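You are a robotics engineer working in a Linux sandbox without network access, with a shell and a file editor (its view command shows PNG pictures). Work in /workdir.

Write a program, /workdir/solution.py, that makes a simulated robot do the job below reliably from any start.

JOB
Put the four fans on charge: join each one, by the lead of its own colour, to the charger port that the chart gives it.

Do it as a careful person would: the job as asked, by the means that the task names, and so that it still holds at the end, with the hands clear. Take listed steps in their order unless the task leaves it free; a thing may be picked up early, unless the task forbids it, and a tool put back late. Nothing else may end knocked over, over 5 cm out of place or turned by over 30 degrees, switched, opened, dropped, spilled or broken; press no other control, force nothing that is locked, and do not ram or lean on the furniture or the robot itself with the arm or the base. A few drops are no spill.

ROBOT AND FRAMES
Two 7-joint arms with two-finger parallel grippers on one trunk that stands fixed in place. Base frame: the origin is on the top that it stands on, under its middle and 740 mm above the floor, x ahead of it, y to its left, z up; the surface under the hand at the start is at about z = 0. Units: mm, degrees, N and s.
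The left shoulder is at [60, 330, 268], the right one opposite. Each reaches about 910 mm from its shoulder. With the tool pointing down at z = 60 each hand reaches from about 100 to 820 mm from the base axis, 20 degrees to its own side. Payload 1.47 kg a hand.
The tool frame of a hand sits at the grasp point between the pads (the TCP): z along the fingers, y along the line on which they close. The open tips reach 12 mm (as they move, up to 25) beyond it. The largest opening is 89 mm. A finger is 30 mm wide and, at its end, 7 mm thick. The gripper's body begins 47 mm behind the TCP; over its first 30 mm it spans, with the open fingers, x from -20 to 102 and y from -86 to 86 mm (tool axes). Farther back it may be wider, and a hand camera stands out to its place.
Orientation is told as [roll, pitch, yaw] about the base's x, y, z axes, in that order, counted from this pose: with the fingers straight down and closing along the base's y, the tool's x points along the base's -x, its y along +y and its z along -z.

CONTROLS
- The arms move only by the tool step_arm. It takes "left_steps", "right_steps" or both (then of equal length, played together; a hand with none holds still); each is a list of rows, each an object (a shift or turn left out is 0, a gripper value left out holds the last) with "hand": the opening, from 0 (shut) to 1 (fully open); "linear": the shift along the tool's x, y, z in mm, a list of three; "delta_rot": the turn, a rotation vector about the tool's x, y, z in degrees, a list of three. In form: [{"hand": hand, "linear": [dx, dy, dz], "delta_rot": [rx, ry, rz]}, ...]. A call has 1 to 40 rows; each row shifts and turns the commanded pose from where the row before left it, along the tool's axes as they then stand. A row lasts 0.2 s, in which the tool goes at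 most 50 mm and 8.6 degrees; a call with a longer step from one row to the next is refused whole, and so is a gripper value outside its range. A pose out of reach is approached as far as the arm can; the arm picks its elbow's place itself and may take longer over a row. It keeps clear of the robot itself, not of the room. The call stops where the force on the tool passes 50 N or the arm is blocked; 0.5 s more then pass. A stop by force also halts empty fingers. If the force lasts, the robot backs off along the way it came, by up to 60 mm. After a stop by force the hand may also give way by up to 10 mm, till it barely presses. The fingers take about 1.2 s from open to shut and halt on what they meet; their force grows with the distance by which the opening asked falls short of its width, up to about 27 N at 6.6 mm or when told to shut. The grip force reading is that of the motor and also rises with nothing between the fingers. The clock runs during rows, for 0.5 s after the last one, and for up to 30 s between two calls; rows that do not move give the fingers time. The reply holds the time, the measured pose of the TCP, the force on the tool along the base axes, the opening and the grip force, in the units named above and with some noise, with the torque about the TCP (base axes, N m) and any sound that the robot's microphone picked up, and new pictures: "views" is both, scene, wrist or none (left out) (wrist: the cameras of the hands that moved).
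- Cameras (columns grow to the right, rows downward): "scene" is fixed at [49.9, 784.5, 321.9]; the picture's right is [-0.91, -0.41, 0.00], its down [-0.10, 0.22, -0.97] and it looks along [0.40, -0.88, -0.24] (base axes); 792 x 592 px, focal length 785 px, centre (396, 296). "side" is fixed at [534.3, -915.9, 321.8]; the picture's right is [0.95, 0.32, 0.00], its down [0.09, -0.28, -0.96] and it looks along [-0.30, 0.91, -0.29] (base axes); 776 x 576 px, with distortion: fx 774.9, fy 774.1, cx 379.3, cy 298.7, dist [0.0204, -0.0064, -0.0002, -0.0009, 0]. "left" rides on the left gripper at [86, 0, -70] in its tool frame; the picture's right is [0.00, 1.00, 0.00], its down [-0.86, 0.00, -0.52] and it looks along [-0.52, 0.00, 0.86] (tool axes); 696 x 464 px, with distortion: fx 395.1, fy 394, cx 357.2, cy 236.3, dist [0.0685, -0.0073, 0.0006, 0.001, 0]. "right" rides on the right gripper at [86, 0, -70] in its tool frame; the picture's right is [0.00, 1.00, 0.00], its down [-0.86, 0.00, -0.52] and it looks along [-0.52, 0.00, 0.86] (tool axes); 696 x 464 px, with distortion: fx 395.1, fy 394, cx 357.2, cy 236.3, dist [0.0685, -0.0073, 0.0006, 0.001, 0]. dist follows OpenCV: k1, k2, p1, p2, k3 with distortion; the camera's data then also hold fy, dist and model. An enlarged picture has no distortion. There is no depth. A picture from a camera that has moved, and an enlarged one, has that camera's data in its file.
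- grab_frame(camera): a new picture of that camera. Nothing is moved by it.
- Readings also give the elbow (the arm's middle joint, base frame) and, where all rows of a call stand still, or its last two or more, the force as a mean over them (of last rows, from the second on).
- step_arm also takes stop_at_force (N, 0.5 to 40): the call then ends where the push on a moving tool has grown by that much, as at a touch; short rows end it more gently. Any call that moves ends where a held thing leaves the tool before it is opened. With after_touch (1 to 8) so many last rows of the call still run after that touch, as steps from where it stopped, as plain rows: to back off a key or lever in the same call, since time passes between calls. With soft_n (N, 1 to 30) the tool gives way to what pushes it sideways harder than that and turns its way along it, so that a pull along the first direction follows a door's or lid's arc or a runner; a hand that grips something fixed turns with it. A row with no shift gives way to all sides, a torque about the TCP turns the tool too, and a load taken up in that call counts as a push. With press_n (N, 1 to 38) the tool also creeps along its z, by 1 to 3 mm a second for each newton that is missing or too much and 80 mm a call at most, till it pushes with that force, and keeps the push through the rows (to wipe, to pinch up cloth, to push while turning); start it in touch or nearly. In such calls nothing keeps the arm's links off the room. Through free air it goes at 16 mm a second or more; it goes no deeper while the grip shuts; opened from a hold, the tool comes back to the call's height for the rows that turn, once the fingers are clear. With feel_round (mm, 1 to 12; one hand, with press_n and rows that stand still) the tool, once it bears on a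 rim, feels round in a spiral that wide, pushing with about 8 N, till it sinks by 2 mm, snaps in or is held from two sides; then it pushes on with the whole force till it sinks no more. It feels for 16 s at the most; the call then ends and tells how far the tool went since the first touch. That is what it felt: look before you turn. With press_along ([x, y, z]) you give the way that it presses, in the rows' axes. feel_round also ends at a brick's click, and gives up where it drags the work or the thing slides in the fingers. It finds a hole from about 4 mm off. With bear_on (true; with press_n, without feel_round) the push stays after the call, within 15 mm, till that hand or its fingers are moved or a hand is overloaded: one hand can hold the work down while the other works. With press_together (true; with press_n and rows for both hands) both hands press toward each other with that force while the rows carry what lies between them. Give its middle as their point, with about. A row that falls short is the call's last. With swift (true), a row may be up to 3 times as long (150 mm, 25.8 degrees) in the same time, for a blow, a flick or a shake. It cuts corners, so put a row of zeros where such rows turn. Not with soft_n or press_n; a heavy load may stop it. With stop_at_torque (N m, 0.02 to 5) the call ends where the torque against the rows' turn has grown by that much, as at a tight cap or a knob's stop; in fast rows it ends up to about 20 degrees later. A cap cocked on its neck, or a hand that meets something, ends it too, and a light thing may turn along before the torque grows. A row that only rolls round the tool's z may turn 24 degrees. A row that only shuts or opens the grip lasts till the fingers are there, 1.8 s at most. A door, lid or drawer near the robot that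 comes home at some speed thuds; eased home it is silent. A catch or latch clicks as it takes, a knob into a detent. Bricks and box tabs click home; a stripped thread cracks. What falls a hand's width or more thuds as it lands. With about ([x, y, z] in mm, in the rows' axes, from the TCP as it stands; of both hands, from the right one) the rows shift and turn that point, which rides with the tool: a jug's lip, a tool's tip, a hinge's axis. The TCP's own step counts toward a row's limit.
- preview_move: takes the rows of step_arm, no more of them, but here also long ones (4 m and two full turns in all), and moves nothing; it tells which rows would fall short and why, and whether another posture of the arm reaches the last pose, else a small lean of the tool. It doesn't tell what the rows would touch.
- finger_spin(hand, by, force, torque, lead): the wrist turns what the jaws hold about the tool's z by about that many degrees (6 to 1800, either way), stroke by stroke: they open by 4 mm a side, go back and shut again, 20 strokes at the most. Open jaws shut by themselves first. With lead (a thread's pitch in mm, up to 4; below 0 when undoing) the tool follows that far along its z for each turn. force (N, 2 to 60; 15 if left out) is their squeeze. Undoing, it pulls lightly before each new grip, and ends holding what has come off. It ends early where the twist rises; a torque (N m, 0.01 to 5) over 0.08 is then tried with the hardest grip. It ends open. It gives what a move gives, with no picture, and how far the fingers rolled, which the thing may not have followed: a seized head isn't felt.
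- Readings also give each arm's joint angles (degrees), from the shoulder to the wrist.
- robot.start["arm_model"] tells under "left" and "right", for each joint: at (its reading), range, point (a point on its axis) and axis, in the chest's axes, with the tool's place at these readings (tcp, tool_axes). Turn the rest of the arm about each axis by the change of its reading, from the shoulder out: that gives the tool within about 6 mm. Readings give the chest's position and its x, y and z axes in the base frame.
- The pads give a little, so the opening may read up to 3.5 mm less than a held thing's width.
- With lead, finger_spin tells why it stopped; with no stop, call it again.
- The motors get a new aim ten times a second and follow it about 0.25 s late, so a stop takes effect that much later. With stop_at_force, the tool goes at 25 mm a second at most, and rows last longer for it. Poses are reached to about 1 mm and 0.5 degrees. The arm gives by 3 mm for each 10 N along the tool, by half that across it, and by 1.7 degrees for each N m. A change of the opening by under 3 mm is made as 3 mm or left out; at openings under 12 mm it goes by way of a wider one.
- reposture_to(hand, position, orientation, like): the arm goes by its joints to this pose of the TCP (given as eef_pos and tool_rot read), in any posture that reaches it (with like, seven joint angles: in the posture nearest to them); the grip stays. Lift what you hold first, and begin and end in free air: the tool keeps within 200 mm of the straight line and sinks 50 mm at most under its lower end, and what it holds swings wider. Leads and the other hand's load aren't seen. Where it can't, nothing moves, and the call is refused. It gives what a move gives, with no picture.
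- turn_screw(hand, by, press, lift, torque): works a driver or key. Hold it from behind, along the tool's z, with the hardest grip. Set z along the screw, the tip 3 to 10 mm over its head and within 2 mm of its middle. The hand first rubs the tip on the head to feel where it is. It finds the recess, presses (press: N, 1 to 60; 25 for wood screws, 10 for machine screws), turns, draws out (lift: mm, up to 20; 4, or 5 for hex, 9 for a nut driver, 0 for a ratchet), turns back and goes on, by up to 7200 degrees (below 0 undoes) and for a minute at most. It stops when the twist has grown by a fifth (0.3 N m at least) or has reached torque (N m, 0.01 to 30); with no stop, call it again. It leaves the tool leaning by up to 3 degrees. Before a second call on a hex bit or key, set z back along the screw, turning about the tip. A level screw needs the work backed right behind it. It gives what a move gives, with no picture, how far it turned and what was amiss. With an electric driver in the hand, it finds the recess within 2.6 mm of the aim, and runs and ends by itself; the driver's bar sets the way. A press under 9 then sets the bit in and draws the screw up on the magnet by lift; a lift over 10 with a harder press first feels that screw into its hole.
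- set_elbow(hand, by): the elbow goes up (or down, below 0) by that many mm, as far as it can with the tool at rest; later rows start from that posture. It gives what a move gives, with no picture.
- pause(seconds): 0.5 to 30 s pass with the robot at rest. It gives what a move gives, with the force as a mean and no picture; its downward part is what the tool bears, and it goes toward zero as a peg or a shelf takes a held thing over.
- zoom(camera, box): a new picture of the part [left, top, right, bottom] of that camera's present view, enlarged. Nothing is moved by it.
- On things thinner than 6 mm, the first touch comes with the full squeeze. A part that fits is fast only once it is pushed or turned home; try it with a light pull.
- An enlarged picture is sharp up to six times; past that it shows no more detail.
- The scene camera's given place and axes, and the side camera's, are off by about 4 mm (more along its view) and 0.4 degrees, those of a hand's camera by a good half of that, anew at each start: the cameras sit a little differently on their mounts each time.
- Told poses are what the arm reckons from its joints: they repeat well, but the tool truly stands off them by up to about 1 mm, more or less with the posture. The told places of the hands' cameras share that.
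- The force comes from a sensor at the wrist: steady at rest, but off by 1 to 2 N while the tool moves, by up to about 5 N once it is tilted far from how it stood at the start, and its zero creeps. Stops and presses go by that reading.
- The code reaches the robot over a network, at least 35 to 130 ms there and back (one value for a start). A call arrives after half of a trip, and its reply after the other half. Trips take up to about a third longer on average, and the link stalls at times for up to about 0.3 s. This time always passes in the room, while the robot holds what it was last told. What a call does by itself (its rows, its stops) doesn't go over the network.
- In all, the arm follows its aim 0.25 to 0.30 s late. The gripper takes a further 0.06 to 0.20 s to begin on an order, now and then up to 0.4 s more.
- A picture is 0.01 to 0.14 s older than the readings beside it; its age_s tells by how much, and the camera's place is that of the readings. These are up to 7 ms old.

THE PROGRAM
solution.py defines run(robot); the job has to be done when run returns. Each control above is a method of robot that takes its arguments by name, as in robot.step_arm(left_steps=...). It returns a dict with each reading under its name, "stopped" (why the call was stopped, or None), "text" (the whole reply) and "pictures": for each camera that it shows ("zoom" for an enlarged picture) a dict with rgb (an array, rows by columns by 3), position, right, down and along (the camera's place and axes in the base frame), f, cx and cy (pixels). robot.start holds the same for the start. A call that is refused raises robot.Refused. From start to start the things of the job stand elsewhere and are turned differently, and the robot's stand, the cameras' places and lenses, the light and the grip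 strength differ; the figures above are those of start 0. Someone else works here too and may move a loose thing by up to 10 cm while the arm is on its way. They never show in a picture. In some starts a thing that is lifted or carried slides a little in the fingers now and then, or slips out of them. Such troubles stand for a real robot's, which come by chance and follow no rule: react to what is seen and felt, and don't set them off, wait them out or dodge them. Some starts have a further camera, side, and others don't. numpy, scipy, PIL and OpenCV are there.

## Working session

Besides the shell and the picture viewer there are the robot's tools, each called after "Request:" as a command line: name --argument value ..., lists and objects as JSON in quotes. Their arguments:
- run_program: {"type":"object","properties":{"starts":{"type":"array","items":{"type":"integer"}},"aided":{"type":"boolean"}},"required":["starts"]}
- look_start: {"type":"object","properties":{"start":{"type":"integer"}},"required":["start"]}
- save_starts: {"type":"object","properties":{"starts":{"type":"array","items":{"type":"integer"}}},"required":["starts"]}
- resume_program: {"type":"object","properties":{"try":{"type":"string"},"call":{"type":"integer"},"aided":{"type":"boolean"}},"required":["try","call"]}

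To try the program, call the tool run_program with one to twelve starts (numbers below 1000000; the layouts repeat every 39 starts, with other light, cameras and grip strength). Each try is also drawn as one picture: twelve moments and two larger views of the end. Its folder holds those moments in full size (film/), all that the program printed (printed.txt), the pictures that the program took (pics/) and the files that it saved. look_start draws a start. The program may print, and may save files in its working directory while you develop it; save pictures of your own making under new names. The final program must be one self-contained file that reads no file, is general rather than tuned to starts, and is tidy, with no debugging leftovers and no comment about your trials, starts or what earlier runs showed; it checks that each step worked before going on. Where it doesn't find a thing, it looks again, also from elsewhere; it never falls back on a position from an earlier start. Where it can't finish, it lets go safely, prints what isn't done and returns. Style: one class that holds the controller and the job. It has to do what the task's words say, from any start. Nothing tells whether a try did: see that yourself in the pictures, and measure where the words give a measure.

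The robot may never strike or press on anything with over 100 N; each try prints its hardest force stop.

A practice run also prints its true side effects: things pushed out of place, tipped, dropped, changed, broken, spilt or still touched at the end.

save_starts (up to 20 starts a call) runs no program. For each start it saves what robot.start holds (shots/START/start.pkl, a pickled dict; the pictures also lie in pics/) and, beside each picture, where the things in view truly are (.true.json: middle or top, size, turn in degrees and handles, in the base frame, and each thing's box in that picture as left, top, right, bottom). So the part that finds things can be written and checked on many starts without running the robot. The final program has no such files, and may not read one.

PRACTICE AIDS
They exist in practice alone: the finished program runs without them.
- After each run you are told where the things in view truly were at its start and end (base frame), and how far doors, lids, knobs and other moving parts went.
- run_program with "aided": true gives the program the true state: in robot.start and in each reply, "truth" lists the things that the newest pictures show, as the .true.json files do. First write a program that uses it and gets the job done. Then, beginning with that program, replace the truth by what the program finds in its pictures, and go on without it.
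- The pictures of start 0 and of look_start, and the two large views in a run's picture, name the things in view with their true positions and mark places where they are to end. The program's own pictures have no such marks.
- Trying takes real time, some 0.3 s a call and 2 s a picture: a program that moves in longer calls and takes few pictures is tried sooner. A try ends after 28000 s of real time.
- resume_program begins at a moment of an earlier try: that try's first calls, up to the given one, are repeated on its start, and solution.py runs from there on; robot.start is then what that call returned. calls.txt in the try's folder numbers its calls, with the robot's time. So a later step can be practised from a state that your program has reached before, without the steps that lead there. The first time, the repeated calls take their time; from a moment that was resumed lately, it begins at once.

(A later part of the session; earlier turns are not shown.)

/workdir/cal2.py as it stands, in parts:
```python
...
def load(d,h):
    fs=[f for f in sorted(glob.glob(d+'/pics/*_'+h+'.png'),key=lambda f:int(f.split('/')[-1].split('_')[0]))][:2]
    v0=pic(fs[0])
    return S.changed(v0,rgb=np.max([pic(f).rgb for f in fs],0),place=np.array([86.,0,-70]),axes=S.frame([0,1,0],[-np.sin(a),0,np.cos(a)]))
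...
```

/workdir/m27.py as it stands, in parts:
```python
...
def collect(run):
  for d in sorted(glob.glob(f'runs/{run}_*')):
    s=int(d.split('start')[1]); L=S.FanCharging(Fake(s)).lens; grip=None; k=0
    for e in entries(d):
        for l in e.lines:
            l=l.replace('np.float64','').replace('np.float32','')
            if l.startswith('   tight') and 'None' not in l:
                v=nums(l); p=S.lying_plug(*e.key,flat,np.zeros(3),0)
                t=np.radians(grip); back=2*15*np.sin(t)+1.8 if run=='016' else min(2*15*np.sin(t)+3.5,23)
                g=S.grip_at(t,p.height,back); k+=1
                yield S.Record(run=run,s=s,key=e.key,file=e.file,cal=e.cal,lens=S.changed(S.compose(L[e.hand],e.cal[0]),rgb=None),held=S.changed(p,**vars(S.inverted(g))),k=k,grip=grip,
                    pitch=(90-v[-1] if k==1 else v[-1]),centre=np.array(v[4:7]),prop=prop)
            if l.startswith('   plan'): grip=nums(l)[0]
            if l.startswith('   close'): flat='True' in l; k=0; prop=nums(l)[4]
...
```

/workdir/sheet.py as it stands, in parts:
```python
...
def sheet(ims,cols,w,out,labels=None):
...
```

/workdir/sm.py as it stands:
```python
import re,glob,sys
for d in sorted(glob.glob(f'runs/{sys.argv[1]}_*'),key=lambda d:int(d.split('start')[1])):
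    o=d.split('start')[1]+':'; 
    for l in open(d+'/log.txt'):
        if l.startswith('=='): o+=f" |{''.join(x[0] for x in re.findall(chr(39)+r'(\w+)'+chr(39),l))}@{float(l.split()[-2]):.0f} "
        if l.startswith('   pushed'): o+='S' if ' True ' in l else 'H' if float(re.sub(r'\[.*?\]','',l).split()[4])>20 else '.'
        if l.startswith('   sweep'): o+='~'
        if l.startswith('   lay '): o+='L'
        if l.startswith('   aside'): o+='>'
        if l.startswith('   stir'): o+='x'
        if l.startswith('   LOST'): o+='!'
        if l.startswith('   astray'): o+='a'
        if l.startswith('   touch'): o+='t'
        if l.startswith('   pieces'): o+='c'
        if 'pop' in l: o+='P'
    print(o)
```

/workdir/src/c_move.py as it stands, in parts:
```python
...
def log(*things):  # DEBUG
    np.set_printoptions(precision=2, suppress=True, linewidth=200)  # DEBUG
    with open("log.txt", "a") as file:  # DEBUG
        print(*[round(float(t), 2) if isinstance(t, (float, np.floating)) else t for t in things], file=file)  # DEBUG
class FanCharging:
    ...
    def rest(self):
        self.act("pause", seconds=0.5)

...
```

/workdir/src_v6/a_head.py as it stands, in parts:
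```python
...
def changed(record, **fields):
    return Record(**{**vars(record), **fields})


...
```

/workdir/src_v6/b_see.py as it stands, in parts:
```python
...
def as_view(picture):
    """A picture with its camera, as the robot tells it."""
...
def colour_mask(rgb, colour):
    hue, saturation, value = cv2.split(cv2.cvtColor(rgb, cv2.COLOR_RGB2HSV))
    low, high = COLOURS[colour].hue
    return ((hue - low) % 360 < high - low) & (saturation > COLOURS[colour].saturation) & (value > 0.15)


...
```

Request:
run_program --starts '[94,99,83,88,91,87,80,81,84,96,101,102]' --aided true

```text
start 94: the program ran to its end; ended at 2601 s after 1603 calls; force stops 0; side effects: none; picture: runs/028_start94/film.png
truly, at the start (base frame, mm): pink charging lead middle [327.0, 310.0, 2.0]; large pink plug middle [224.0, 393.0, 5.0], turned -118.0 degrees; small pink plug middle [202.0, 350.0, 5.0], turned -118.0 degrees; teal charging lead middle [275.0, 216.0, 2.0]; large teal plug middle [171.0, 282.0, 5.0], turned -128.0 degrees; small teal plug middle [143.0, 244.0, 5.0], turned -128.0 degrees; yellow charging lead middle [92.0, -207.0, 2.0]; large yellow plug middle [-38.0, -182.0, 5.0], turned -55.0 degrees; small yellow plug middle [-9.0, -221.0, 5.0], turned -55.0 degrees; blue charging lead middle [347.0, -484.0, 2.0]; large blue plug middle [236.0, -410.0, 5.0], turned -113.0 degrees; small blue plug middle [219.0, -455.0, 5.0], turned -113.0 degrees; port chart middle [515.0, -28.0, 133.0], turned -91.0 degrees; blue hand fan middle [292.0, -209.0, 31.0], turned -90.0 degrees; yellow hand fan middle [292.0, -103.0, 31.0], turned -90.0 degrees; teal hand fan middle [292.0, 3.0, 31.0], turned -90.0 degrees
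truly, at the end (base frame, mm): pink charging lead middle [198.0, 79.0, 54.0]; large pink plug middle [121.0, 4.0, 45.0], turned 90.0 degrees; small pink plug middle [279.0, 109.0, 58.0], turned 88.0 degrees; teal charging lead middle [238.0, 79.0, 64.0]; large teal plug middle [122.0, 41.0, 45.0], turned 89.0 degrees; small teal plug middle [281.0, 3.0, 58.0], turned 91.0 degrees; yellow charging lead middle [308.0, 44.0, 65.0]; large yellow plug middle [221.0, 209.0, 7.0], turned -106.0 degrees; small yellow plug middle [282.0, -101.0, 59.0], turned -90.0 degrees; blue charging lead middle [184.0, -144.0, 69.0]; large blue plug middle [122.0, -68.0, 45.0], turned 91.0 degrees; small blue plug middle [281.0, -210.0, 58.0], turned 90.0 degrees; pink hand fan middle [290.0, 109.0, 31.0], turned -90.0 degrees; teal hand fan middle [291.0, 3.0, 31.0], turned -90.0 degrees; yellow hand fan middle [291.0, -103.0, 31.0], turned -91.0 degrees; port chart middle [515.0, -28.0, 133.0], turned -91.0 degrees
TIMEOUT [('pl', True, ['it came out again', 'it slipped out of ', 'no hand can take i', 'it came out again']), ('yl', False, ['no hand can take i', 'it was not found', 'no hand can take i', 'no hand can take i', 'no hand can take i', 'no hand can take i']), ('ys', True, ['no hand can take i', 'it was not found', 'no hand can take i', 'no hand can take i', 'it came out again'])]

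start 99: the program ran to its end; ended at 1508 s after 1018 calls; force stops 0; side effects: none; picture: runs/028_start99/film.png
truly, at the start (base frame, mm): pink charging lead middle [194.0, 424.0, 2.0]; large pink plug middle [67.0, 460.0, 5.0], turned -96.0 degrees; small pink plug middle [63.0, 413.0, 5.0], turned -96.0 degrees; teal charging lead middle [251.0, 284.0, 2.0]; large teal plug middle [153.0, 288.0, 5.0], turned -125.0 degrees; small teal plug middle [126.0, 248.0, 5.0], turned -125.0 degrees; yellow charging lead middle [158.0, -159.0, 3.0]; large yellow plug middle [36.0, -146.0, 5.0], turned -84.0 degrees; small yellow plug middle [42.0, -194.0, 5.0], turned -84.0 degrees; blue charging lead middle [250.0, -226.0, 2.0]; large blue plug middle [121.0, -198.0, 5.0], turned -92.0 degrees; small blue plug middle [120.0, -246.0, 5.0], turned -92.0 degrees; blue hand fan middle [342.0, -109.0, 31.0], turned -90.0 degrees; yellow hand fan middle [342.0, -3.0, 31.0], turned -90.0 degrees; pink hand fan middle [342.0, 209.0, 31.0], turned -90.0 degrees; port chart middle [569.0, 36.0, 133.0], turned -89.0 degrees
truly, at the end (base frame, mm): pink charging lead middle [250.0, 163.0, 47.0]; large pink plug middle [172.0, 103.0, 45.0], turned 89.0 degrees; small pink plug middle [331.0, 209.0, 58.0], turned 93.0 degrees; teal charging lead middle [256.0, 151.0, 50.0]; large teal plug middle [172.0, 140.0, 45.0], turned 90.0 degrees; small teal plug middle [331.0, 100.0, 59.0], turned 92.0 degrees; yellow charging lead middle [258.0, -73.0, 47.0]; large yellow plug middle [172.0, -40.0, 46.0], turned -90.0 degrees; small yellow plug middle [332.0, -4.0, 58.0], turned -90.0 degrees; blue charging lead middle [222.0, -62.0, 65.0]; large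 blue plug middle [172.0, 32.0, 45.0], turned -91.0 degrees; small blue plug middle [331.0, -109.0, 58.0], turned 90.0 degrees; pink hand fan middle [341.0, 209.0, 31.0], turned -89.0 degrees
All four fans are on charge.
[('pl', ['no hand can take it where it lies']), ('ps', ['no hand can take it where it lies']), ('tl', ['no hand can take it where it lies', 'no hand can take it where it lies']), ('bs', ['no hand can take it where it lies'])]

start 83: the program ran to its end; ended at 1301 s after 877 calls; force stops 0; side effects: none; picture: runs/028_start83/film.png
truly, at the start (base frame, mm): pink charging lead middle [424.0, 292.0, 3.0]; large pink plug middle [295.0, 322.0, 5.0], turned -94.0 degrees; small pink plug middle [294.0, 275.0, 5.0], turned -87.0 degrees; teal charging lead middle [364.0, 227.0, 2.0]; large teal plug middle [236.0, 188.0, 5.0], turned -63.0 degrees; small teal plug middle [261.0, 147.0, 5.0], turned -63.0 degrees; yellow charging lead middle [330.0, -389.0, 3.0]; large yellow plug middle [220.0, -322.0, 5.0], turned -107.0 degrees; small yellow plug middle [198.0, -365.0, 5.0], turned -105.0 degrees; blue charging lead middle [331.0, -438.0, 3.0]; large blue plug middle [196.0, -450.0, 5.0], turned -80.0 degrees; small blue plug middle [217.0, -494.0, 5.0], turned -76.0 degrees; pink hand fan middle [392.0, 59.0, 31.0], turned -90.0 degrees; teal hand fan middle [392.0, -47.0, 31.0], turned -90.0 degrees; yellow hand fan middle [392.0, -153.0, 31.0], turned -90.0 degrees; port chart middle [612.0, -125.0, 133.0], turned -91.0 degrees
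truly, at the end (base frame, mm): pink charging lead middle [338.0, -53.0, 63.0]; large pink plug middle [222.0, -46.0, 45.0], turned 91.0 degrees; small pink plug middle [382.0, 59.0, 58.0], turned 92.0 degrees; teal charging lead middle [341.0, 4.0, 76.0]; large teal plug middle [221.0, -10.0, 45.0], turned 90.0 degrees; small teal plug middle [382.0, -46.0, 58.0], turned -88.0 degrees; yellow charging lead middle [336.0, -183.0, 54.0]; large yellow plug middle [222.0, -190.0, 45.0], turned -91.0 degrees; small yellow plug middle [381.0, -153.0, 59.0], turned 89.0 degrees; blue charging lead middle [331.0, -170.0, 66.0]; large blue plug middle [222.0, -118.0, 45.0], turned 90.0 degrees; small blue plug middle [381.0, -260.0, 58.0], turned 90.0 degrees; blue hand fan middle [390.0, -259.0, 31.0], turned -90.0 degrees
All four fans are on charge.
[('yl', ['no hand can take it where it lies'])]

start 88: the program ran to its end; ended at 81 s after 51 calls; force stops 0; side effects: none; picture: runs/028_start88/film.png
truly, at the start (base frame, mm): pink charging lead middle [228.0, 206.0, 2.0]; large pink plug middle [139.0, 191.0, 5.0], turned -123.0 degrees; small pink plug middle [114.0, 150.0, 5.0], turned -123.0 degrees; teal charging lead middle [368.0, 153.0, 2.0]; large teal plug middle [244.0, 178.0, 5.0], turned -103.0 degrees; small teal plug middle [235.0, 131.0, 5.0], turned -103.0 degrees; yellow charging lead middle [316.0, -346.0, 6.0]; large yellow plug middle [187.0, -319.0, 5.0], turned -91.0 degrees; small yellow plug middle [188.0, -367.0, 5.0], turned -91.0 degrees; blue charging lead middle [457.0, -421.0, 2.0]; large blue plug middle [327.0, -449.0, 5.0], turned -67.0 degrees; small blue plug middle [347.0, -493.0, 5.0], turned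 -67.0 degrees; pink hand fan middle [392.0, 59.0, 31.0], turned -90.0 degrees; teal hand fan middle [392.0, -47.0, 31.0], turned -90.0 degrees; blue hand fan middle [392.0, -259.0, 31.0], turned -90.0 degrees; port chart middle [613.0, -87.0, 133.0], turned -90.0 degrees
truly, at the end (base frame, mm): pink charging lead middle [228.0, 206.0, 2.0]; large pink plug middle [139.0, 191.0, 5.0], turned -123.0 degrees; small pink plug middle [114.0, 150.0, 5.0], turned -123.0 degrees; teal charging lead middle [368.0, 153.0, 2.0]; large teal plug middle [244.0, 178.0, 5.0], turned -103.0 degrees; small teal plug middle [235.0, 131.0, 5.0], turned -103.0 degrees; yellow charging lead middle [316.0, -346.0, 6.0]; large yellow plug middle [187.0, -319.0, 5.0], turned -91.0 degrees; small yellow plug middle [188.0, -367.0, 5.0], turned -91.0 degrees; blue charging lead middle [457.0, -421.0, 2.0]; large blue plug middle [327.0, -449.0, 5.0], turned -67.0 degrees; small blue plug middle [347.0, -493.0, 5.0], turned -67.0 degrees; blue hand fan middle [392.0, -259.0, 31.0], turned -90.0 degrees
Stopped: the charger and the four fans were not all found.
Traceback (most recent call last):
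  File "solution.py", line 1893, in run
    self.survey(COLOURS, charger=True)
    ~~~~~~~~~~~^^^^^^^^^^^^^^^^^^^^^^^
  File "solution.py", line 1239, in survey
    raise Setback("the charger and the four fans were not all found")
<run_path>.Setback: the charger and the four fans were not all found
Not done: the large pink plug is not in its socket; it was not tried.
Not done: the small pink plug is not in its socket; it was not tried.
Not done: the large teal plug is not in its socket; it was not tried.
Not done: the small teal plug is not in its socket; it was not tried.
Not done: the large yellow plug is not in its socket; it was not tried.
Not done: the small yellow plug is not in its socket; it was not tried.
Not done: the large blue plug is not in its socket; it was not tried.
Not done: the small blue plug is not in its socket; it was not tried.
[]

start 91: the program ran to its end; ended at 880 s after 639 calls; force stops 0; side effects: none; picture: runs/028_start91/film.png
truly, at the start (base frame, mm): pink charging lead middle [450.0, 329.0, 2.0]; large pink plug middle [333.0, 392.0, 5.0], turned -108.0 degrees; small pink plug middle [319.0, 346.0, 5.0], turned -108.0 degrees; teal charging lead middle [297.0, 252.0, 2.0]; large teal plug middle [192.0, 302.0, 5.0], turned -128.0 degrees; small teal plug middle [163.0, 264.0, 5.0], turned -128.0 degrees; yellow charging lead middle [434.0, -335.0, 2.0]; large yellow plug middle [316.0, -274.0, 5.0], turned -107.0 degrees; small yellow plug middle [303.0, -321.0, 5.0], turned -107.0 degrees; blue charging lead middle [313.0, -352.0, 2.0]; large blue plug middle [203.0, -273.0, 5.0], turned -97.0 degrees; small blue plug middle [198.0, -321.0, 5.0], turned -97.0 degrees; pink hand fan middle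 [392.0, 159.0, 31.0], turned -90.0 degrees; blue hand fan middle [392.0, -159.0, 31.0], turned -90.0 degrees; teal hand fan middle [392.0, 53.0, 31.0], turned -90.0 degrees; yellow hand fan middle [392.0, -53.0, 31.0], turned -90.0 degrees
truly, at the end (base frame, mm): pink charging lead middle [333.0, 123.0, 79.0]; large pink plug middle [222.0, 54.0, 45.0], turned -89.0 degrees; small pink plug middle [381.0, 159.0, 58.0], turned 90.0 degrees; teal charging lead middle [306.0, 91.0, 44.0]; large teal plug middle [222.0, 90.0, 46.0], turned 90.0 degrees; small teal plug middle [381.0, 55.0, 59.0], turned -90.0 degrees; yellow charging lead middle [302.0, -50.0, 48.0]; large yellow plug middle [222.0, -88.0, 46.0], turned 90.0 degrees; small yellow plug middle [382.0, -54.0, 58.0], turned -90.0 degrees; blue charging lead middle [330.0, -33.0, 62.0]; large blue plug middle [222.0, -18.0, 45.0], turned 90.0 degrees; small blue plug middle [380.0, -159.0, 58.0], turned 90.0 degrees
All four fans are on charge.
[]

start 87: the program ran to its end; ended at 938 s after 717 calls; force stops 0; side effects: none; picture: runs/028_start87/film.png
truly, at the start (base frame, mm): pink charging lead middle [272.0, 501.0, 2.0]; large pink plug middle [147.0, 456.0, 5.0], turned -59.0 degrees; small pink plug middle [172.0, 415.0, 5.0], turned -59.0 degrees; teal charging lead middle [387.0, 385.0, 2.0]; large teal plug middle [270.0, 436.0, 5.0], turned -113.0 degrees; small teal plug middle [253.0, 391.0, 5.0], turned -113.0 degrees; yellow charging lead middle [357.0, -168.0, 2.0]; large yellow plug middle [238.0, -111.0, 5.0], turned -105.0 degrees; small yellow plug middle [226.0, -157.0, 5.0], turned -105.0 degrees; blue charging lead middle [400.0, -315.0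, 2.0]; large blue plug middle [268.0, -309.0, 5.0], turned -82.0 degrees; small blue plug middle [275.0, -356.0, 5.0], turned -82.0 degrees; pink hand fan middle [442.0, 259.0, 31.0], turned -90.0 degrees; blue hand fan middle [442.0, -59.0, 31.0], turned -90.0 degrees; teal hand fan middle [442.0, 153.0, 31.0], turned -90.0 degrees; yellow hand fan middle [442.0, 47.0, 31.0], turned -90.0 degrees
truly, at the end (base frame, mm): pink charging lead middle [387.0, 147.0, 65.0]; large pink plug middle [272.0, 153.0, 45.0], turned 91.0 degrees; small pink plug middle [431.0, 259.0, 58.0], turned 89.0 degrees; teal charging lead middle [332.0, 141.0, 65.0]; large teal plug middle [272.0, 190.0, 45.0], turned 90.0 degrees; small teal plug middle [430.0, 152.0, 59.0], turned 88.0 degrees; yellow charging lead middle [374.0, 34.0, 58.0]; large yellow plug middle [272.0, 9.0, 45.0], turned -90.0 degrees; small yellow plug middle [432.0, 46.0, 58.0], turned -90.0 degrees; blue charging lead middle [295.0, 19.0, 61.0]; large blue plug middle [271.0, 82.0, 45.0], turned 89.0 degrees; small blue plug middle [431.0, -60.0, 58.0], turned 90.0 degrees; pink hand fan middle [440.0, 259.0, 31.0], turned -90.0 degrees
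All four fans are on charge.
[]

start 80: the program ran to its end; ended at 1237 s after 868 calls; force stops 0; side effects: none; picture: runs/028_start80/film.png
truly, at the start (base frame, mm): pink charging lead middle [281.0, 445.0, 2.0]; large pink plug middle [152.0, 417.0, 5.0], turned -67.0 degrees; small pink plug middle [171.0, 373.0, 5.0], turned -67.0 degrees; teal charging lead middle [267.0, 325.0, 2.0]; large teal plug middle [146.0, 269.0, 5.0], turned -55.0 degrees; small teal plug middle [175.0, 231.0, 5.0], turned -55.0 degrees; yellow charging lead middle [239.0, -70.0, 14.0]; large yellow plug middle [123.0, -127.0, 5.0], turned -54.0 degrees; small yellow plug middle [152.0, -165.0, 5.0], turned -54.0 degrees; blue charging lead middle [492.0, -275.0, 2.0]; large blue plug middle [364.0, -237.0, 5.0], turned -96.0 degrees; small blue plug middle [361.0, -285.0, 5.0], turned -96.0 degrees; blue hand fan middle [442.0, -109.0, 31.0], turned -90.0 degrees; yellow hand fan middle [442.0, -3.0, 31.0], turned -90.0 degrees; teal hand fan middle [442.0, 103.0, 31.0], turned -90.0 degrees; pink hand fan middle [442.0, 209.0, 31.0], turned -90.0 degrees
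truly, at the end (base frame, mm): pink charging lead middle [386.0, 102.0, 62.0]; large pink plug middle [272.0, 104.0, 45.0], turned 91.0 degrees; small pink plug middle [431.0, 209.0, 58.0], turned 92.0 degrees; teal charging lead middle [352.0, 140.0, 59.0]; large teal plug middle [271.0, 140.0, 45.0], turned 90.0 degrees; small teal plug middle [432.0, 103.0, 58.0], turned -88.0 degrees; yellow charging lead middle [346.0, 49.0, 52.0]; large yellow plug middle [272.0, -40.0, 46.0], turned -89.0 degrees; small yellow plug middle [431.0, -4.0, 58.0], turned -89.0 degrees; blue charging lead middle [308.0, -27.0, 60.0]; large blue plug middle [272.0, 32.0, 45.0], turned 89.0 degrees; small blue plug middle [430.0, -109.0, 58.0], turned 90.0 degrees
All four fans are on charge.
[('bl', ['no hand can take it where it lies']), ('bs', ['it slipped out of the fingers'])]

start 81: the program ran to its end; ended at 1071 s after 754 calls; force stops 0; side effects: none; picture: runs/028_start81/film.png
truly, at the start (base frame, mm): pink charging lead middle [349.0, 504.0, 2.0]; large pink plug middle [218.0, 487.0, 5.0], turned -72.0 degrees; small pink plug middle [233.0, 441.0, 5.0], turned -72.0 degrees; teal charging lead middle [343.0, 351.0, 2.0]; large teal plug middle [211.0, 335.0, 5.0], turned -73.0 degrees; small teal plug middle [227.0, 290.0, 5.0], turned -73.0 degrees; yellow charging lead middle [499.0, -245.0, 2.0]; large yellow plug middle [366.0, -239.0, 5.0], turned -82.0 degrees; small yellow plug middle [374.0, -287.0, 5.0], turned -82.0 degrees; blue charging lead middle [260.0, -259.0, 2.0]; large blue plug middle [146.0, -191.0, 5.0], turned -111.0 degrees; small blue plug middle [131.0, -236.0, 5.0], turned -111.0 degrees; blue hand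 fan middle [442.0, -109.0, 31.0], turned -90.0 degrees; yellow hand fan middle [442.0, -3.0, 31.0], turned -90.0 degrees; pink hand fan middle [442.0, 209.0, 31.0], turned -90.0 degrees; teal hand fan middle [442.0, 103.0, 31.0], turned -90.0 degrees
truly, at the end (base frame, mm): pink charging lead middle [351.0, 105.0, 64.0]; large pink plug middle [272.0, 105.0, 45.0], turned 90.0 degrees; small pink plug middle [431.0, 208.0, 58.0], turned 90.0 degrees; teal charging lead middle [379.0, 171.0, 70.0]; large teal plug middle [272.0, 139.0, 46.0], turned 90.0 degrees; small teal plug middle [431.0, 103.0, 58.0], turned -90.0 degrees; yellow charging lead middle [383.0, -7.0, 53.0]; large yellow plug middle [271.0, -40.0, 45.0], turned -90.0 degrees; small yellow plug middle [431.0, -5.0, 59.0], turned 90.0 degrees; blue charging lead middle [366.0, -31.0, 57.0]; large blue plug middle [272.0, 32.0, 45.0], turned 89.0 degrees; small blue plug middle [431.0, -110.0, 58.0], turned -90.0 degrees
All four fans are on charge.
[]

start 84: the program ran to its end; ended at 1297 s after 890 calls; force stops 0; side effects: none; picture: runs/028_start84/film.png
truly, at the start (base frame, mm): pink charging lead middle [301.0, 536.0, 2.0]; large pink plug middle [178.0, 486.0, 5.0], turned -57.0 degrees; small pink plug middle [205.0, 446.0, 5.0], turned -57.0 degrees; teal charging lead middle [383.0, 307.0, 2.0]; large teal plug middle [255.0, 340.0, 5.0], turned -94.0 degrees; small teal plug middle [253.0, 292.0, 5.0], turned -94.0 degrees; yellow charging lead middle [304.0, -313.0, 3.0]; large yellow plug middle [192.0, -241.0, 5.0], turned -108.0 degrees; small yellow plug middle [176.0, -287.0, 5.0], turned -110.0 degrees; blue charging lead middle [304.0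, -320.0, 3.0]; large blue plug middle [178.0, -346.0, 5.0], turned -78.0 degrees; small blue plug middle [191.0, -389.0, 5.0], turned -73.0 degrees; blue hand fan middle [442.0, -109.0, 31.0], turned -90.0 degrees; yellow hand fan middle [442.0, -3.0, 31.0], turned -90.0 degrees; pink hand fan middle [442.0, 209.0, 31.0], turned -90.0 degrees; teal hand fan middle [442.0, 103.0, 31.0], turned -90.0 degrees
truly, at the end (base frame, mm): pink charging lead middle [382.0, 94.0, 62.0]; large pink plug middle [272.0, 104.0, 46.0], turned 91.0 degrees; small pink plug middle [431.0, 209.0, 58.0], turned 93.0 degrees; teal charging lead middle [390.0, 150.0, 67.0]; large teal plug middle [272.0, 139.0, 45.0], turned 91.0 degrees; small teal plug middle [430.0, 103.0, 58.0], turned 91.0 degrees; yellow charging lead middle [362.0, -59.0, 47.0]; large yellow plug middle [272.0, -40.0, 45.0], turned 89.0 degrees; small yellow plug middle [431.0, -4.0, 58.0], turned -91.0 degrees; blue charging lead middle [353.0, -47.0, 47.0]; large blue plug middle [272.0, 32.0, 45.0], turned 90.0 degrees; small blue plug middle [431.0, -109.0, 58.0], turned 91.0 degrees
All four fans are on charge.
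[('tl', ['no hand can take it where it lies']), ('yl', ['no hand can take it where it lies']), ('bs', ["something lay in the fingers' way"])]

start 96: the program ran to its end; ended at 1044 s after 737 calls; force stops 0; side effects: none; picture: runs/028_start96/film.png
truly, at the start (base frame, mm): pink charging lead middle [411.0, 407.0, 2.0]; large pink plug middle [305.0, 487.0, 5.0], turned -116.0 degrees; small pink plug middle [285.0, 443.0, 5.0], turned -116.0 degrees; teal charging lead middle [399.0, 311.0, 2.0]; large teal plug middle [272.0, 341.0, 5.0], turned -96.0 degrees; small teal plug middle [269.0, 293.0, 5.0], turned -96.0 degrees; yellow charging lead middle [472.0, -225.0, 3.0]; large yellow plug middle [337.0, -215.0, 5.0], turned -74.0 degrees; small yellow plug middle [351.0, -261.0, 5.0], turned -74.0 degrees; blue charging lead middle [394.0, -288.0, 2.0]; large blue plug middle [274.0, -344.0, 5.0], turned -54.0 degrees; small blue plug middle [302.0, -383.0, 5.0], turned -54.0 degrees; pink hand fan middle [442.0, 209.0, 31.0], turned -90.0 degrees; teal hand fan middle [442.0, 103.0, 31.0], turned -90.0 degrees; blue hand fan middle [442.0, -109.0, 31.0], turned -90.0 degrees; yellow hand fan middle [442.0, -3.0, 31.0], turned -90.0 degrees
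truly, at the end (base frame, mm): pink charging lead middle [378.0, 97.0, 62.0]; large pink plug middle [272.0, 104.0, 46.0], turned 91.0 degrees; small pink plug middle [431.0, 208.0, 58.0], turned 91.0 degrees; teal charging lead middle [396.0, 158.0, 66.0]; large teal plug middle [271.0, 140.0, 45.0], turned -90.0 degrees; small teal plug middle [430.0, 103.0, 58.0], turned 90.0 degrees; yellow charging lead middle [385.0, -2.0, 60.0]; large yellow plug middle [272.0, -40.0, 45.0], turned -91.0 degrees; small yellow plug middle [431.0, -4.0, 59.0], turned 90.0 degrees; blue charging lead middle [295.0, -33.0, 62.0]; large blue plug middle [272.0, 32.0, 45.0], turned 89.0 degrees; small blue plug middle [430.0, -109.0, 58.0], turned 89.0 degrees
All four fans are on charge.
[]

start 101: the program ran to its end; ended at 2191 s after 1512 calls; force stops 0; side effects: none; picture: runs/028_start101/film.png
truly, at the start (base frame, mm): pink charging lead middle [266.0, 438.0, 2.0]; large pink plug middle [134.0, 445.0, 5.0], turned -83.0 degrees; small pink plug middle [141.0, 398.0, 5.0], turned -83.0 degrees; teal charging lead middle [511.0, 402.0, 8.0]; large teal plug middle [398.0, 459.0, 5.0], turned -111.0 degrees; small teal plug middle [382.0, 414.0, 5.0], turned -111.0 degrees; yellow charging lead middle [244.0, -114.0, 2.0]; large yellow plug middle [109.0, -114.0, 5.0], turned -53.0 degrees; small yellow plug middle [139.0, -151.0, 5.0], turned -53.0 degrees; blue charging lead middle [407.0, -126.0, 2.0]; large blue plug middle [277.0, -85.0, 5.0], turned -81.0 degrees; small blue plug middle [286.0, -133.0, 5.0], turned -81.0 degrees; blue hand fan middle [442.0, -9.0, 31.0], turned -90.0 degrees; yellow hand fan middle [442.0, 97.0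, 31.0], turned -90.0 degrees; port chart middle [666.0, 152.0, 133.0], turned -91.0 degrees; teal hand fan middle [442.0, 203.0, 31.0], turned -90.0 degrees
truly, at the end (base frame, mm): pink charging lead middle [385.0, 192.0, 61.0]; large pink plug middle [272.0, 203.0, 45.0], turned 90.0 degrees; small pink plug middle [431.0, 308.0, 58.0], turned 93.0 degrees; teal charging lead middle [379.0, 257.0, 60.0]; large teal plug middle [273.0, 239.0, 45.0], turned -89.0 degrees; small teal plug middle [430.0, 203.0, 58.0], turned 93.0 degrees; yellow charging lead middle [394.0, 29.0, 65.0]; large yellow plug middle [271.0, 60.0, 45.0], turned 90.0 degrees; small yellow plug middle [431.0, 97.0, 58.0], turned -89.0 degrees; blue charging lead middle [361.0, 32.0, 60.0]; large blue plug middle [271.0, 132.0, 45.0], turned -90.0 degrees; small blue plug middle [432.0, -8.0, 58.0], turned -90.0 degrees; pink hand fan middle [440.0, 309.0, 31.0], turned -90.0 degrees
All four fans are on charge.
[('tl', ['it did not find its way in', 'no hand can take it where it lies', 'no hand can take it where it lies', 'the fingers did not close on it', 'the fingers did not close on it', 'it was not found']), ('ts', ['no hand can take it where it lies'])]

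start 102: the program ran to its end; ended at 862 s after 653 calls; force stops 0; side effects: none; picture: runs/028_start102/film.png
truly, at the start (base frame, mm): pink charging lead middle [271.0, 363.0, 2.0]; large pink plug middle [154.0, 299.0, 5.0], turned -51.0 degrees; small pink plug middle [185.0, 263.0, 5.0], turned -51.0 degrees; teal charging lead middle [507.0, 199.0, 2.0]; large teal plug middle [379.0, 234.0, 5.0], turned -95.0 degrees; small teal plug middle [377.0, 186.0, 5.0], turned -95.0 degrees; yellow charging lead middle [362.0, -370.0, 2.0]; large yellow plug middle [228.0, -344.0, 5.0], turned -80.0 degrees; small yellow plug middle [238.0, -391.0, 5.0], turned -80.0 degrees; blue charging lead middle [393.0, -492.0, 2.0]; large blue plug middle [262.0, -476.0, 5.0], turned -87.0 degrees; small blue plug middle [266.0, -524.0, 5.0], turned -87.0 degrees; blue hand fan middle [442.0, -259.0, 31.0], turned -90.0 degrees; yellow hand fan middle [442.0, -153.0, 31.0], turned -90.0 degrees; pink hand fan middle [442.0, 59.0, 31.0], turned -90.0 degrees; port chart middle [671.0, -100.0, 133.0], turned -90.0 degrees
truly, at the end (base frame, mm): pink charging lead middle [348.0, 65.0, 52.0]; large pink plug middle [271.0, -46.0, 45.0], turned -90.0 degrees; small pink plug middle [431.0, 60.0, 58.0], turned -90.0 degrees; teal charging lead middle [366.0, -16.0, 53.0]; large teal plug middle [272.0, -10.0, 45.0], turned 90.0 degrees; small teal plug middle [431.0, -47.0, 58.0], turned -90.0 degrees; yellow charging lead middle [333.0, -104.0, 62.0]; large yellow plug middle [272.0, -189.0, 45.0], turned -90.0 degrees; small yellow plug middle [430.0, -153.0, 58.0], turned 92.0 degrees; blue charging lead middle [296.0, -180.0, 61.0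]; large blue plug middle [271.0, -118.0, 46.0], turned 90.0 degrees; small blue plug middle [430.0, -259.0, 58.0], turned 90.0 degrees; blue hand fan middle [440.0, -259.0, 31.0], turned -90.0 degrees
All four fans are on charge.
[]
```

```bash
cd /workdir && python sm.py 028; grep -v "^      pic\|^      at" runs/028_start88/log.txt | sed 's/np.float64//g;s/array//g;s/  */ /g' | cut -c1-300; ls runs/028_start88/pics | head -40
```

```text
80: |ps@30 tS |pl@153 t.S |ts@271 t..S |tl@406 tS |ys@500 t.S |yl@644 t....S |bs@807 t! |bs@856 t..S |bl@1006 tL |bl@1090 tS
81: |ps@44 tS |pl@157 tS |ys@246 t>>>>S |yl@494 t..S |ts@627 tS |tl@733 tS |bs@828 tS |bl@934 tS
83: |ps@47 tS |pl@164 tS |ys@268 t>>>>.S |yl@544 tL |yl@602 tS |ts@691 t>....S |tl@904 t.S |bs@1009 t>S |bl@1160 tS
84: |ps@29 tS |pl@136 t.S |ts@241 t>>x>x>~~S |tl@525 tL |tl@582 tS |ys@665 tS |yl@769 tL |yl@849 tS |bs@946 tttL |bs@1059 tS |bl@1160 tS
87: |ps@29 t.S |pl@146 tS |ys@239 tS |yl@345 tS |ts@435 tS |tl@554 t...S |bs@675 tS |bl@783 t..S
88:
91: |ts@43 tS |tl@143 tS |ys@232 tS |yl@333 tS |bs@442 tS |bl@550 tS |ps@642 tS |pl@755 tS
94: |ps@49 tS |pl@166 tS |ys@260 actL |ys@436 ctL |ys@589 cttL |ys@695 ctttL |yl@833 cttL |yl@965 ctL |yl@1152 ctLP |pl@1257 ct! |pl@1363 tL |pl@1453 t...S |yl@1592 ctL |ts@1718 tS |tl@1823 tS |bs@1909 tS |bl@2016 tS |ys@2109 t..........S |yl@2386 ctt |yl@2479 tL |yl@2544 tc
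96: |ps@28 tS |pl@139 tS |ts@226 tS |tl@340 tS |ys@438 t>>>>S |yl@696 tS |bs@795 tS |bl@905 tS
99: |ps@45 ctL |ps@159 tS |pl@271 ctL |pl@338 tS |ys@426 tS |yl@538 tS |ts@619 tS |tl@743 ctL |tl@801 tL |tl@861 t~~~~~~S |bs@1146 tL |bs@1224 tx>..S |bl@1384 tS
101: |ps@60 tS |pl@162 tS |ys@257 tS |yl@368 t.S |ts@478 tL |ts@549 t>>~~S |tl@787 tx>.~~.~~...H~~x...........L |tl@1240 ttctL |tl@1364 tL |tl@1434 ttL |bs@1533 tS |bl@1688 tS |tl@1780 ttL |tl@1895 ctL |tl@2059 tS
102: |ys@38 tS |yl@146 tS |ts@238 tS |tl@345 tS |ps@435 tS |pl@538 tS |bs@625 tS |bl@744 tS
mount left [ 86.05 -0.22 -68.88] [-24.32 -24.35 87.7 ] [0.97 1. 1.08]
mount right [ 84.8 0.99 -68.91] [-24.32 -24.51 87.48] [0.98 1. 1.04]
survey 440 90 [222.58 -9.95 30. ] {'pink': (([382.69, 58.71, 42.2 ]), (1.0)), 'teal': (([382.55, -47.31, 42.2 ]), (0.9))}
survey 440 -90 [222.58 -9.95 30. ] {'yellow': (([ 382.58, -154.06, 42.2 ]), (0.9))}
survey 330 90 [222.58 -9.95 30. ] {}
survey 330 -90 [222.58 -9.95 30. ] {}
survey 500 220 [222.58 -9.95 30. ] {}
survey 500 -220 [222.58 -9.95 30. ] {}
survey 380 280 [222.58 -9.95 30. ] {}
survey 380 -280 [222.58 -9.95 30. ] {}
000_left.json
000_left.png
000_right.json
000_right.png
000_scene.json
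000_scene.png
000_side.json
000_side.png
006_left.json
006_left.png
012_right.json
012_right.png
018_left.json
018_left.png
026_right.json
026_right.png
034_left.json
034_left.png
041_right.json
041_right.png
047_left.json
047_left.png
052_right.json
052_right.png
057_left.json
057_left.png
062_right.json
062_right.png
```

```bash
cd /workdir && cat sheet.py && python - <<'EOF'
import glob,cv2
from sheet import sheet
fs=sorted(glob.glob('runs/028_start88/pics/*.png'))
fs=[f for f in fs if not f.split('/')[-1].startswith('000')]
sheet([cv2.imread(f)[:,:,::-1] for f in fs[:9]],3,520,'v/o.png',[f.split('/')[-1] for f in fs[:9]])
EOF
```

```text
import sys,pickle,numpy as np,cv2
def sheet(ims,cols,w,out,labels=None):
    t=[]
    h=int(ims[0].shape[0]*w/ims[0].shape[1])
    for i,im in enumerate(ims):
        a=cv2.resize(im,(w,h),interpolation=cv2.INTER_AREA if im.shape[1]>w else cv2.INTER_CUBIC).copy()
        if labels: cv2.putText(a,str(labels[i]),(5,20),0,0.6,(255,0,0),2)
        t.append(a)
    while len(t)%cols: t.append(np.zeros_like(t[0]))
    cv2.imwrite(out,np.vstack([np.hstack(t[i:i+cols]) for i in range(0,len(t),cols)])[:,:,::-1])
```

View /workdir/v/o.png

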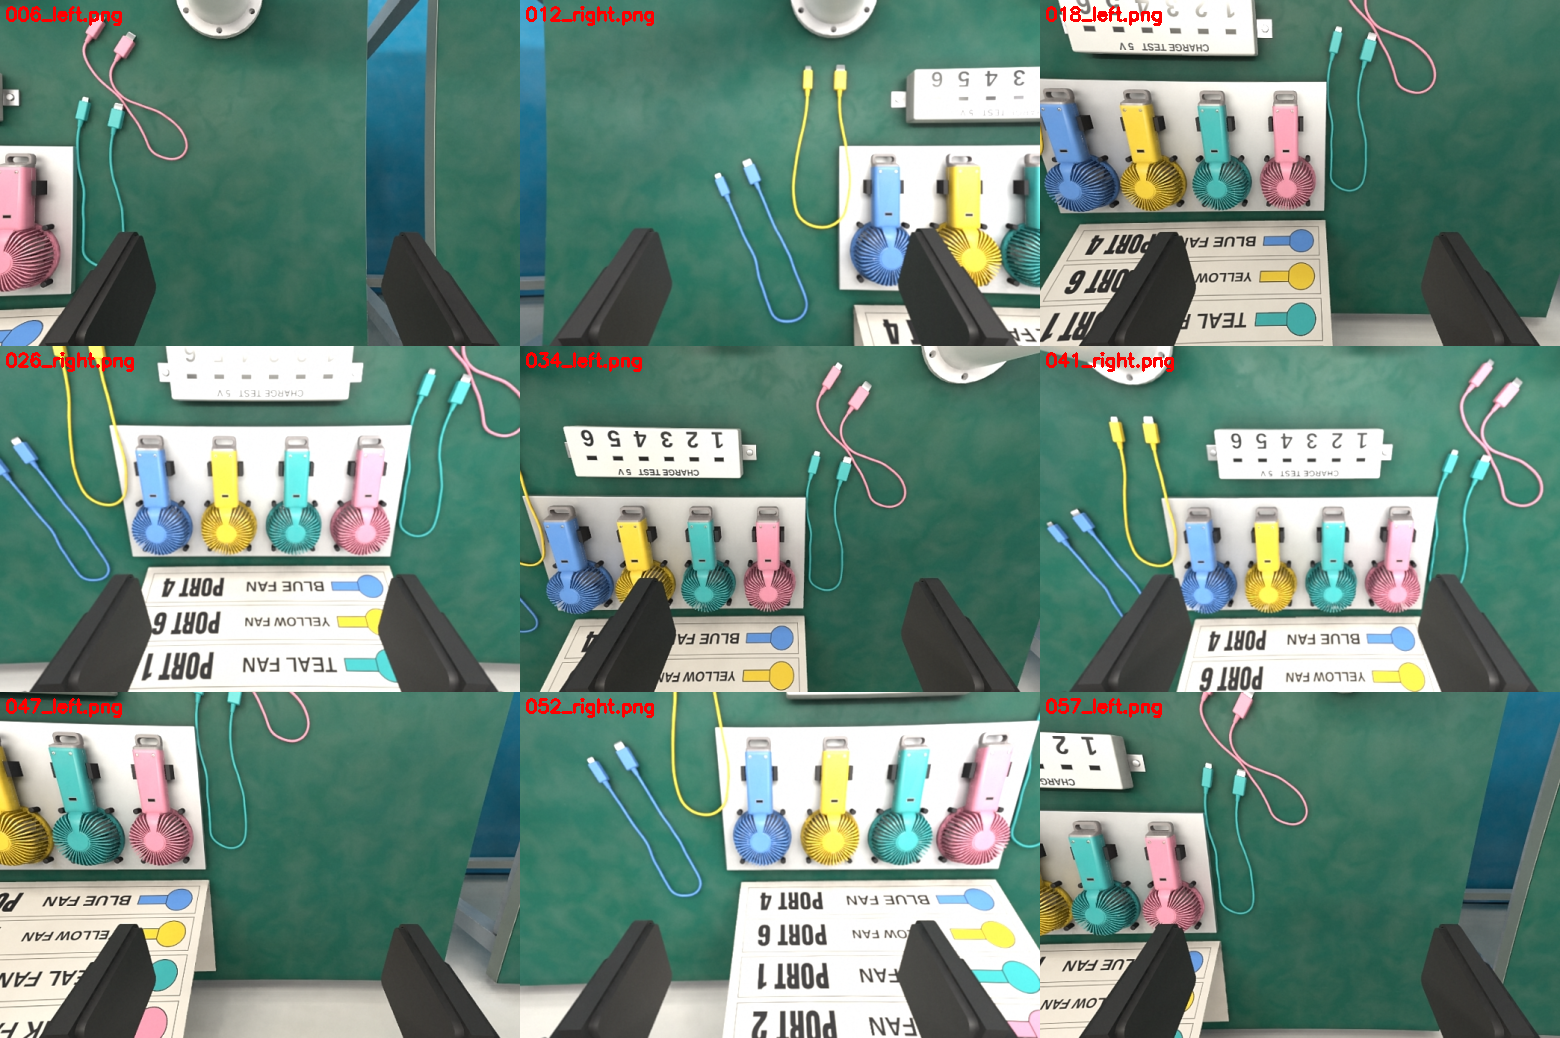

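```bash
cd /workdir && cat > m50.py <<'EOF'
import cv2,numpy as np,solution as S
from sheet import sheet
ims=[]
for f,g in (('026_right',(0.98,1,1.04)),('052_right',(0.98,1,1.04)),('041_right',(0.98,1,1.04)),('034_left',(0.97,1,1.08))):
    rgb=cv2.imread(f'runs/028_start88/pics/{f}.png')[:,:,::-1].astype(np.float32)/255
    g=np.float32(g); x=np.minimum(rgb*g,g.min())
    o=np.zeros_like(x)
    for c,col in zip(S.COLOURS,((1,.3,.6),(0,1,1),(1,1,0),(0,0,1))): o[S.colour_mask(x,c)]=col
    ims+=[(rgb*255).astype(np.uint8),(o*255).astype(np.uint8)]
    if f=='026_right':
        hsv=cv2.cvtColor(x,cv2.COLOR_RGB2HSV)
        for name,(u,v) in dict(bh=(202,165),bhead=(215,243),lead=(25,135),y=(305,165),t=(400,165),p=(502,165),icon=(495,322)).items():
            print(name,(rgb[v-2:v+3,u-2:u+3].mean((0,1))*255).round(),hsv[v-2:v+3,u-2:u+3].mean((0,1)).round(2))
sheet(ims,4,400,'v/o.png')
EOF
python m50.py
```

```text
bh [141. 205. 255.] [204.13   0.45   0.98]
bhead [132. 188. 248.] [209.86   0.48   0.97]
lead [145. 205. 254.] [205.15   0.43   0.98]
y [255. 255. 106.] [60.03  0.56  0.98]
t [114. 252. 246.] [180.     0.55   0.98]
p [255. 228. 254.] [2.9947e+02 9.0000e-02 9.8000e-01]
icon [130. 194. 255.] [207.46   0.49   0.98]
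```

View /workdir/v/o.png

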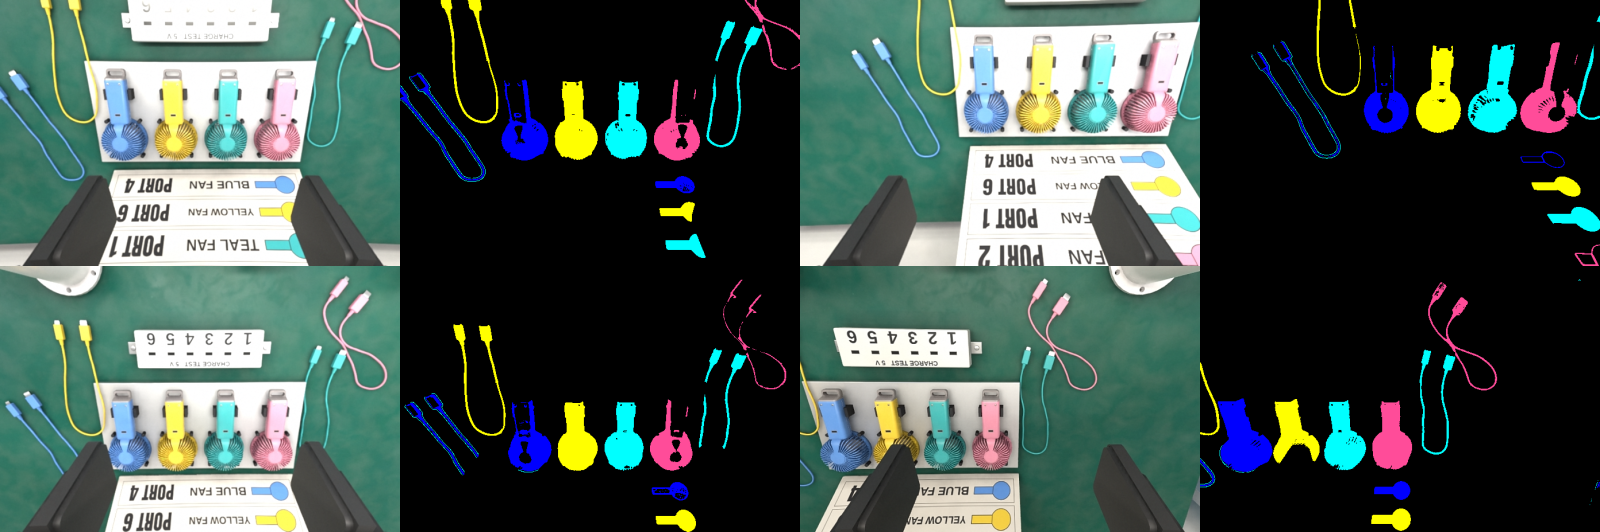

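```bash
cd /workdir && cat > m51.py <<'EOF'
import cv2,numpy as np,glob,re
res={}
for d in glob.glob('runs/*_start*')+glob.glob('shots/*'):
    n=int(re.findall(r'(\d+)$',d)[0])
    for h in ('left','right'):
        f=glob.glob(f'{d}/pics/000_{h}.png')
        if not f or (n,h) in res: continue
        im=cv2.imread(f[0]); hsv=cv2.cvtColor(im,cv2.COLOR_BGR2HSV)
        m=(hsv[...,0]>70)&(hsv[...,0]<88)&(hsv[...,1]>90)
        if m.sum()>5000: res[n,h]=(np.median(im[m][:,1]),(im.max(-1)>253).mean())
v=sorted(res.items(),key=lambda t:t[1][0])
print(len(v),np.percentile([x[1][0] for x in v],[0,5,25,50,75,95,100]))
print([(k,int(a),round(b,2)) for k,(a,b) in v[-14:]]);print([(k,int(a)) for k,(a,b) in v[:6]]); print(res[88,'right'],res[88,'left'])
EOF
python m51.py; ls runs | tr '\n' ' ' | cut -c1-1800; du -sh runs; df -h . | tail -1
```

```text
122 [ 62.   76.   86.   93.  101.  113.8 137. ]
[((94, 'left'), 105, np.float64(0.03)), ((99, 'left'), 105, np.float64(0.02)), ((83, 'left'), 106, np.float64(0.06)), ((15, 'right'), 106, np.float64(0.05)), ((80, 'left'), 107, np.float64(0.02)), ((17, 'left'), 108, np.float64(0.06)), ((84, 'left'), 110, np.float64(0.09)), ((5, 'right'), 114, np.float64(0.0)), ((88, 'right'), 114, np.float64(0.19)), ((28, 'left'), 116, np.float64(0.19)), ((24, 'right'), 117, np.float64(0.0)), ((9, 'right'), 117, np.float64(0.26)), ((24, 'left'), 123, np.float64(0.24)), ((9, 'left'), 137, np.float64(0.01))]
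[((6, 'right'), 62), ((46, 'right'), 62), ((96, 'left'), 68), ((12, 'right'), 69), ((3, 'right'), 71), ((91, 'right'), 75)]
(np.float64(114.0), np.float64(0.1942039486722156)) (np.float64(97.0), np.float64(0.05636580955212049))
003_start0 004_start0 005_start0 006_start0 007_start0 008_start0 008_start13 008_start16 008_start2 008_start21 008_start24 008_start6 008_start8 009_start0 009_start16 009_start2 009_start6 010_start2 011_start16 012_start2 013_start1 013_start12 013_start3 013_start4 013_start7 013_start9 014_start0 014_start1 014_start16 014_start2 014_start21 014_start3 014_start6 014_start8 015_start0 015_start3 015_start6 015_start8 016_start0 016_start1 016_start11 016_start16 016_start2 016_start21 016_start23 016_start3 016_start6 016_start8 017_start10 017_start16 017_start18 017_start2 017_start21 017_start22 017_start23 017_start24 017_start3 017_start5 017_start6 017_start8 018_start1 018_start18 018_start23 018_start4 018_start6 018_start9 019_start5 020_start10 020_start13 020_start16 020_start18 020_start2 020_start21 020_start22 020_start23 020_start24 020_start3 020_start5 020_start6 021_start3 022_start42 022_start43 022_start46 022_start48 022_start51 022_start53 022_start54 022_start55 022_start56 022_start58 022_start59 022_start60 023_start54 024_start54 025_start54 026_start54 027_start39 027_start40 027_start47 027_start48 027_start50 027_start54 027_start55 027_start56 027_start64 027_start65 027_start66 027_start67 028_start101 028_start102 028_start80 028_start81 028_start83 028_start84 028_start87 028_start88 028_start91 028_start94 028_start96 028_start99 
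4.9G	runs
/dev/vda        252G  6.6G   75G   9% /
```

```bash
cd /workdir && cat runs/028_start88/pics/026_right.json | cut -c1-600; echo; cat > rp.py <<'EOF'
# replay of a run's pictures as views
import glob,json,re,cv2,numpy as np,solution as S
def pics(run):
    d='runs/'+run
    fs=[f for f in sorted(glob.glob(d+'/pics/*.png'),key=lambda f:int(f.split('/')[-1].split('_')[0])) if not f.split('/')[-1].startswith('000')]
    L=open(d+'/log.txt').read().split('\n'); k=0; key=None; gains={}
    for l in L:
        if l.startswith('mount'): gains[l.split()[1]]=np.float32(re.findall(r'\[(.*?)\]',l)[-1].split())
    for i,l in enumerate(L):
        if l.startswith('=='): key=tuple(re.findall(r"'(\w+)'",l))
        if l.startswith('      pic'):
            if k>=len(fs): return
            hand=l.split()[2]; rest=l.split('cam ')[1]; j=rest.index(']')+1
            nxt=next((x for x in L[i+1:] if not x.startswith('      #')),'')
            yield S.Record(file=fs[k],hand=hand,place=np.array(eval(rest[:j])),axes=np.array(eval(rest[j:])),key=key,next=nxt,gains=gains.get(hand,np.ones(3,np.float32)),line=i)
            k+=1
def view(p,gain=1.0):
    j=json.load(open(p.file[:-3]+'json')); j['rgb']=cv2.imread(p.file)[:,:,::-1]
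    j.setdefault('right',[1,0,0]); j.setdefault('along',[0,0,1]); j.setdefault('position',[0,0,0])
    v=S.as_view(j); rgb=np.minimum(v.rgb*np.float32(gain),1)
    return S.changed(v,rgb=np.minimum(rgb*p.gains,p.gains.min()),place=p.place,axes=p.axes)
def level(run,hand):
    im=cv2.imread(f'runs/{run}/pics/000_{hand}.png'); hsv=cv2.cvtColor(im,cv2.COLOR_BGR2HSV)
    m=(hsv[...,0]>70)&(hsv[...,0]<88)&(hsv[...,1]>90)
    return np.median(im[m][:,1])
EOF
python - <<'EOF'
import rp,numpy as np,cv2,glob,solution as S
# brightness of the blue fan / bench in survey views, per run and hand
out=[]
for d in sorted(glob.glob('runs/02[0278]_*')):
    run=d[5:]
    for p in rp.pics(run):
        if p.next.startswith('survey'):
            v=rp.view(p); m=S.colour_mask(v.rgb,'teal')
            if m.sum()>1500: out.append((round(float(np.percentile(v.rgb[m][:,0],85))*255),round(float(np.percentile(v.rgb[m][:,1],85))*255),run,p.hand[0]))
out.sort(); print(len(out)); print(out[-16:]); print(np.percentile([o[0] for o in out],[0,25,50,75,100]))
EOF
```

```text
{"position": [268.7, -92.1, 471.5], "right": [0.0021, 1.0, -0.0009], "down": [0.9404, -0.0016, 0.3401], "along": [0.3401, -0.0016, -0.9404], "f": 395.1, "cx": 357.2, "cy": 236.3, "fy": 394.0, "dist": [0.0685, -0.0073, 0.0006, 0.001, 0], "model": "radial", "age_s": 0.023}

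100
[(98, 198, '020_start6', 'l'), (98, 213, '020_start13', 'l'), (99, 201, '022_start60', 'r'), (100, 202, '020_start16', 'l'), (100, 203, '028_start94', 'l'), (100, 207, '028_start88', 'l'), (101, 208, '022_start55', 'l'), (102, 208, '027_start55', 'l'), (109, 210, '028_start99', 'r'), (114, 245, '028_start88', 'r'), (118, 249, '028_start88', 'r'), (119, 252, '020_start24', 'l'), (120, 230, '027_start55', 'r'), (121, 232, '022_start55', 'r'), (131, 250, '028_start88', 'r'), (143, 250, '028_start88', 'r')]
[ 64.    81.    87.    94.25 143.  ]
```

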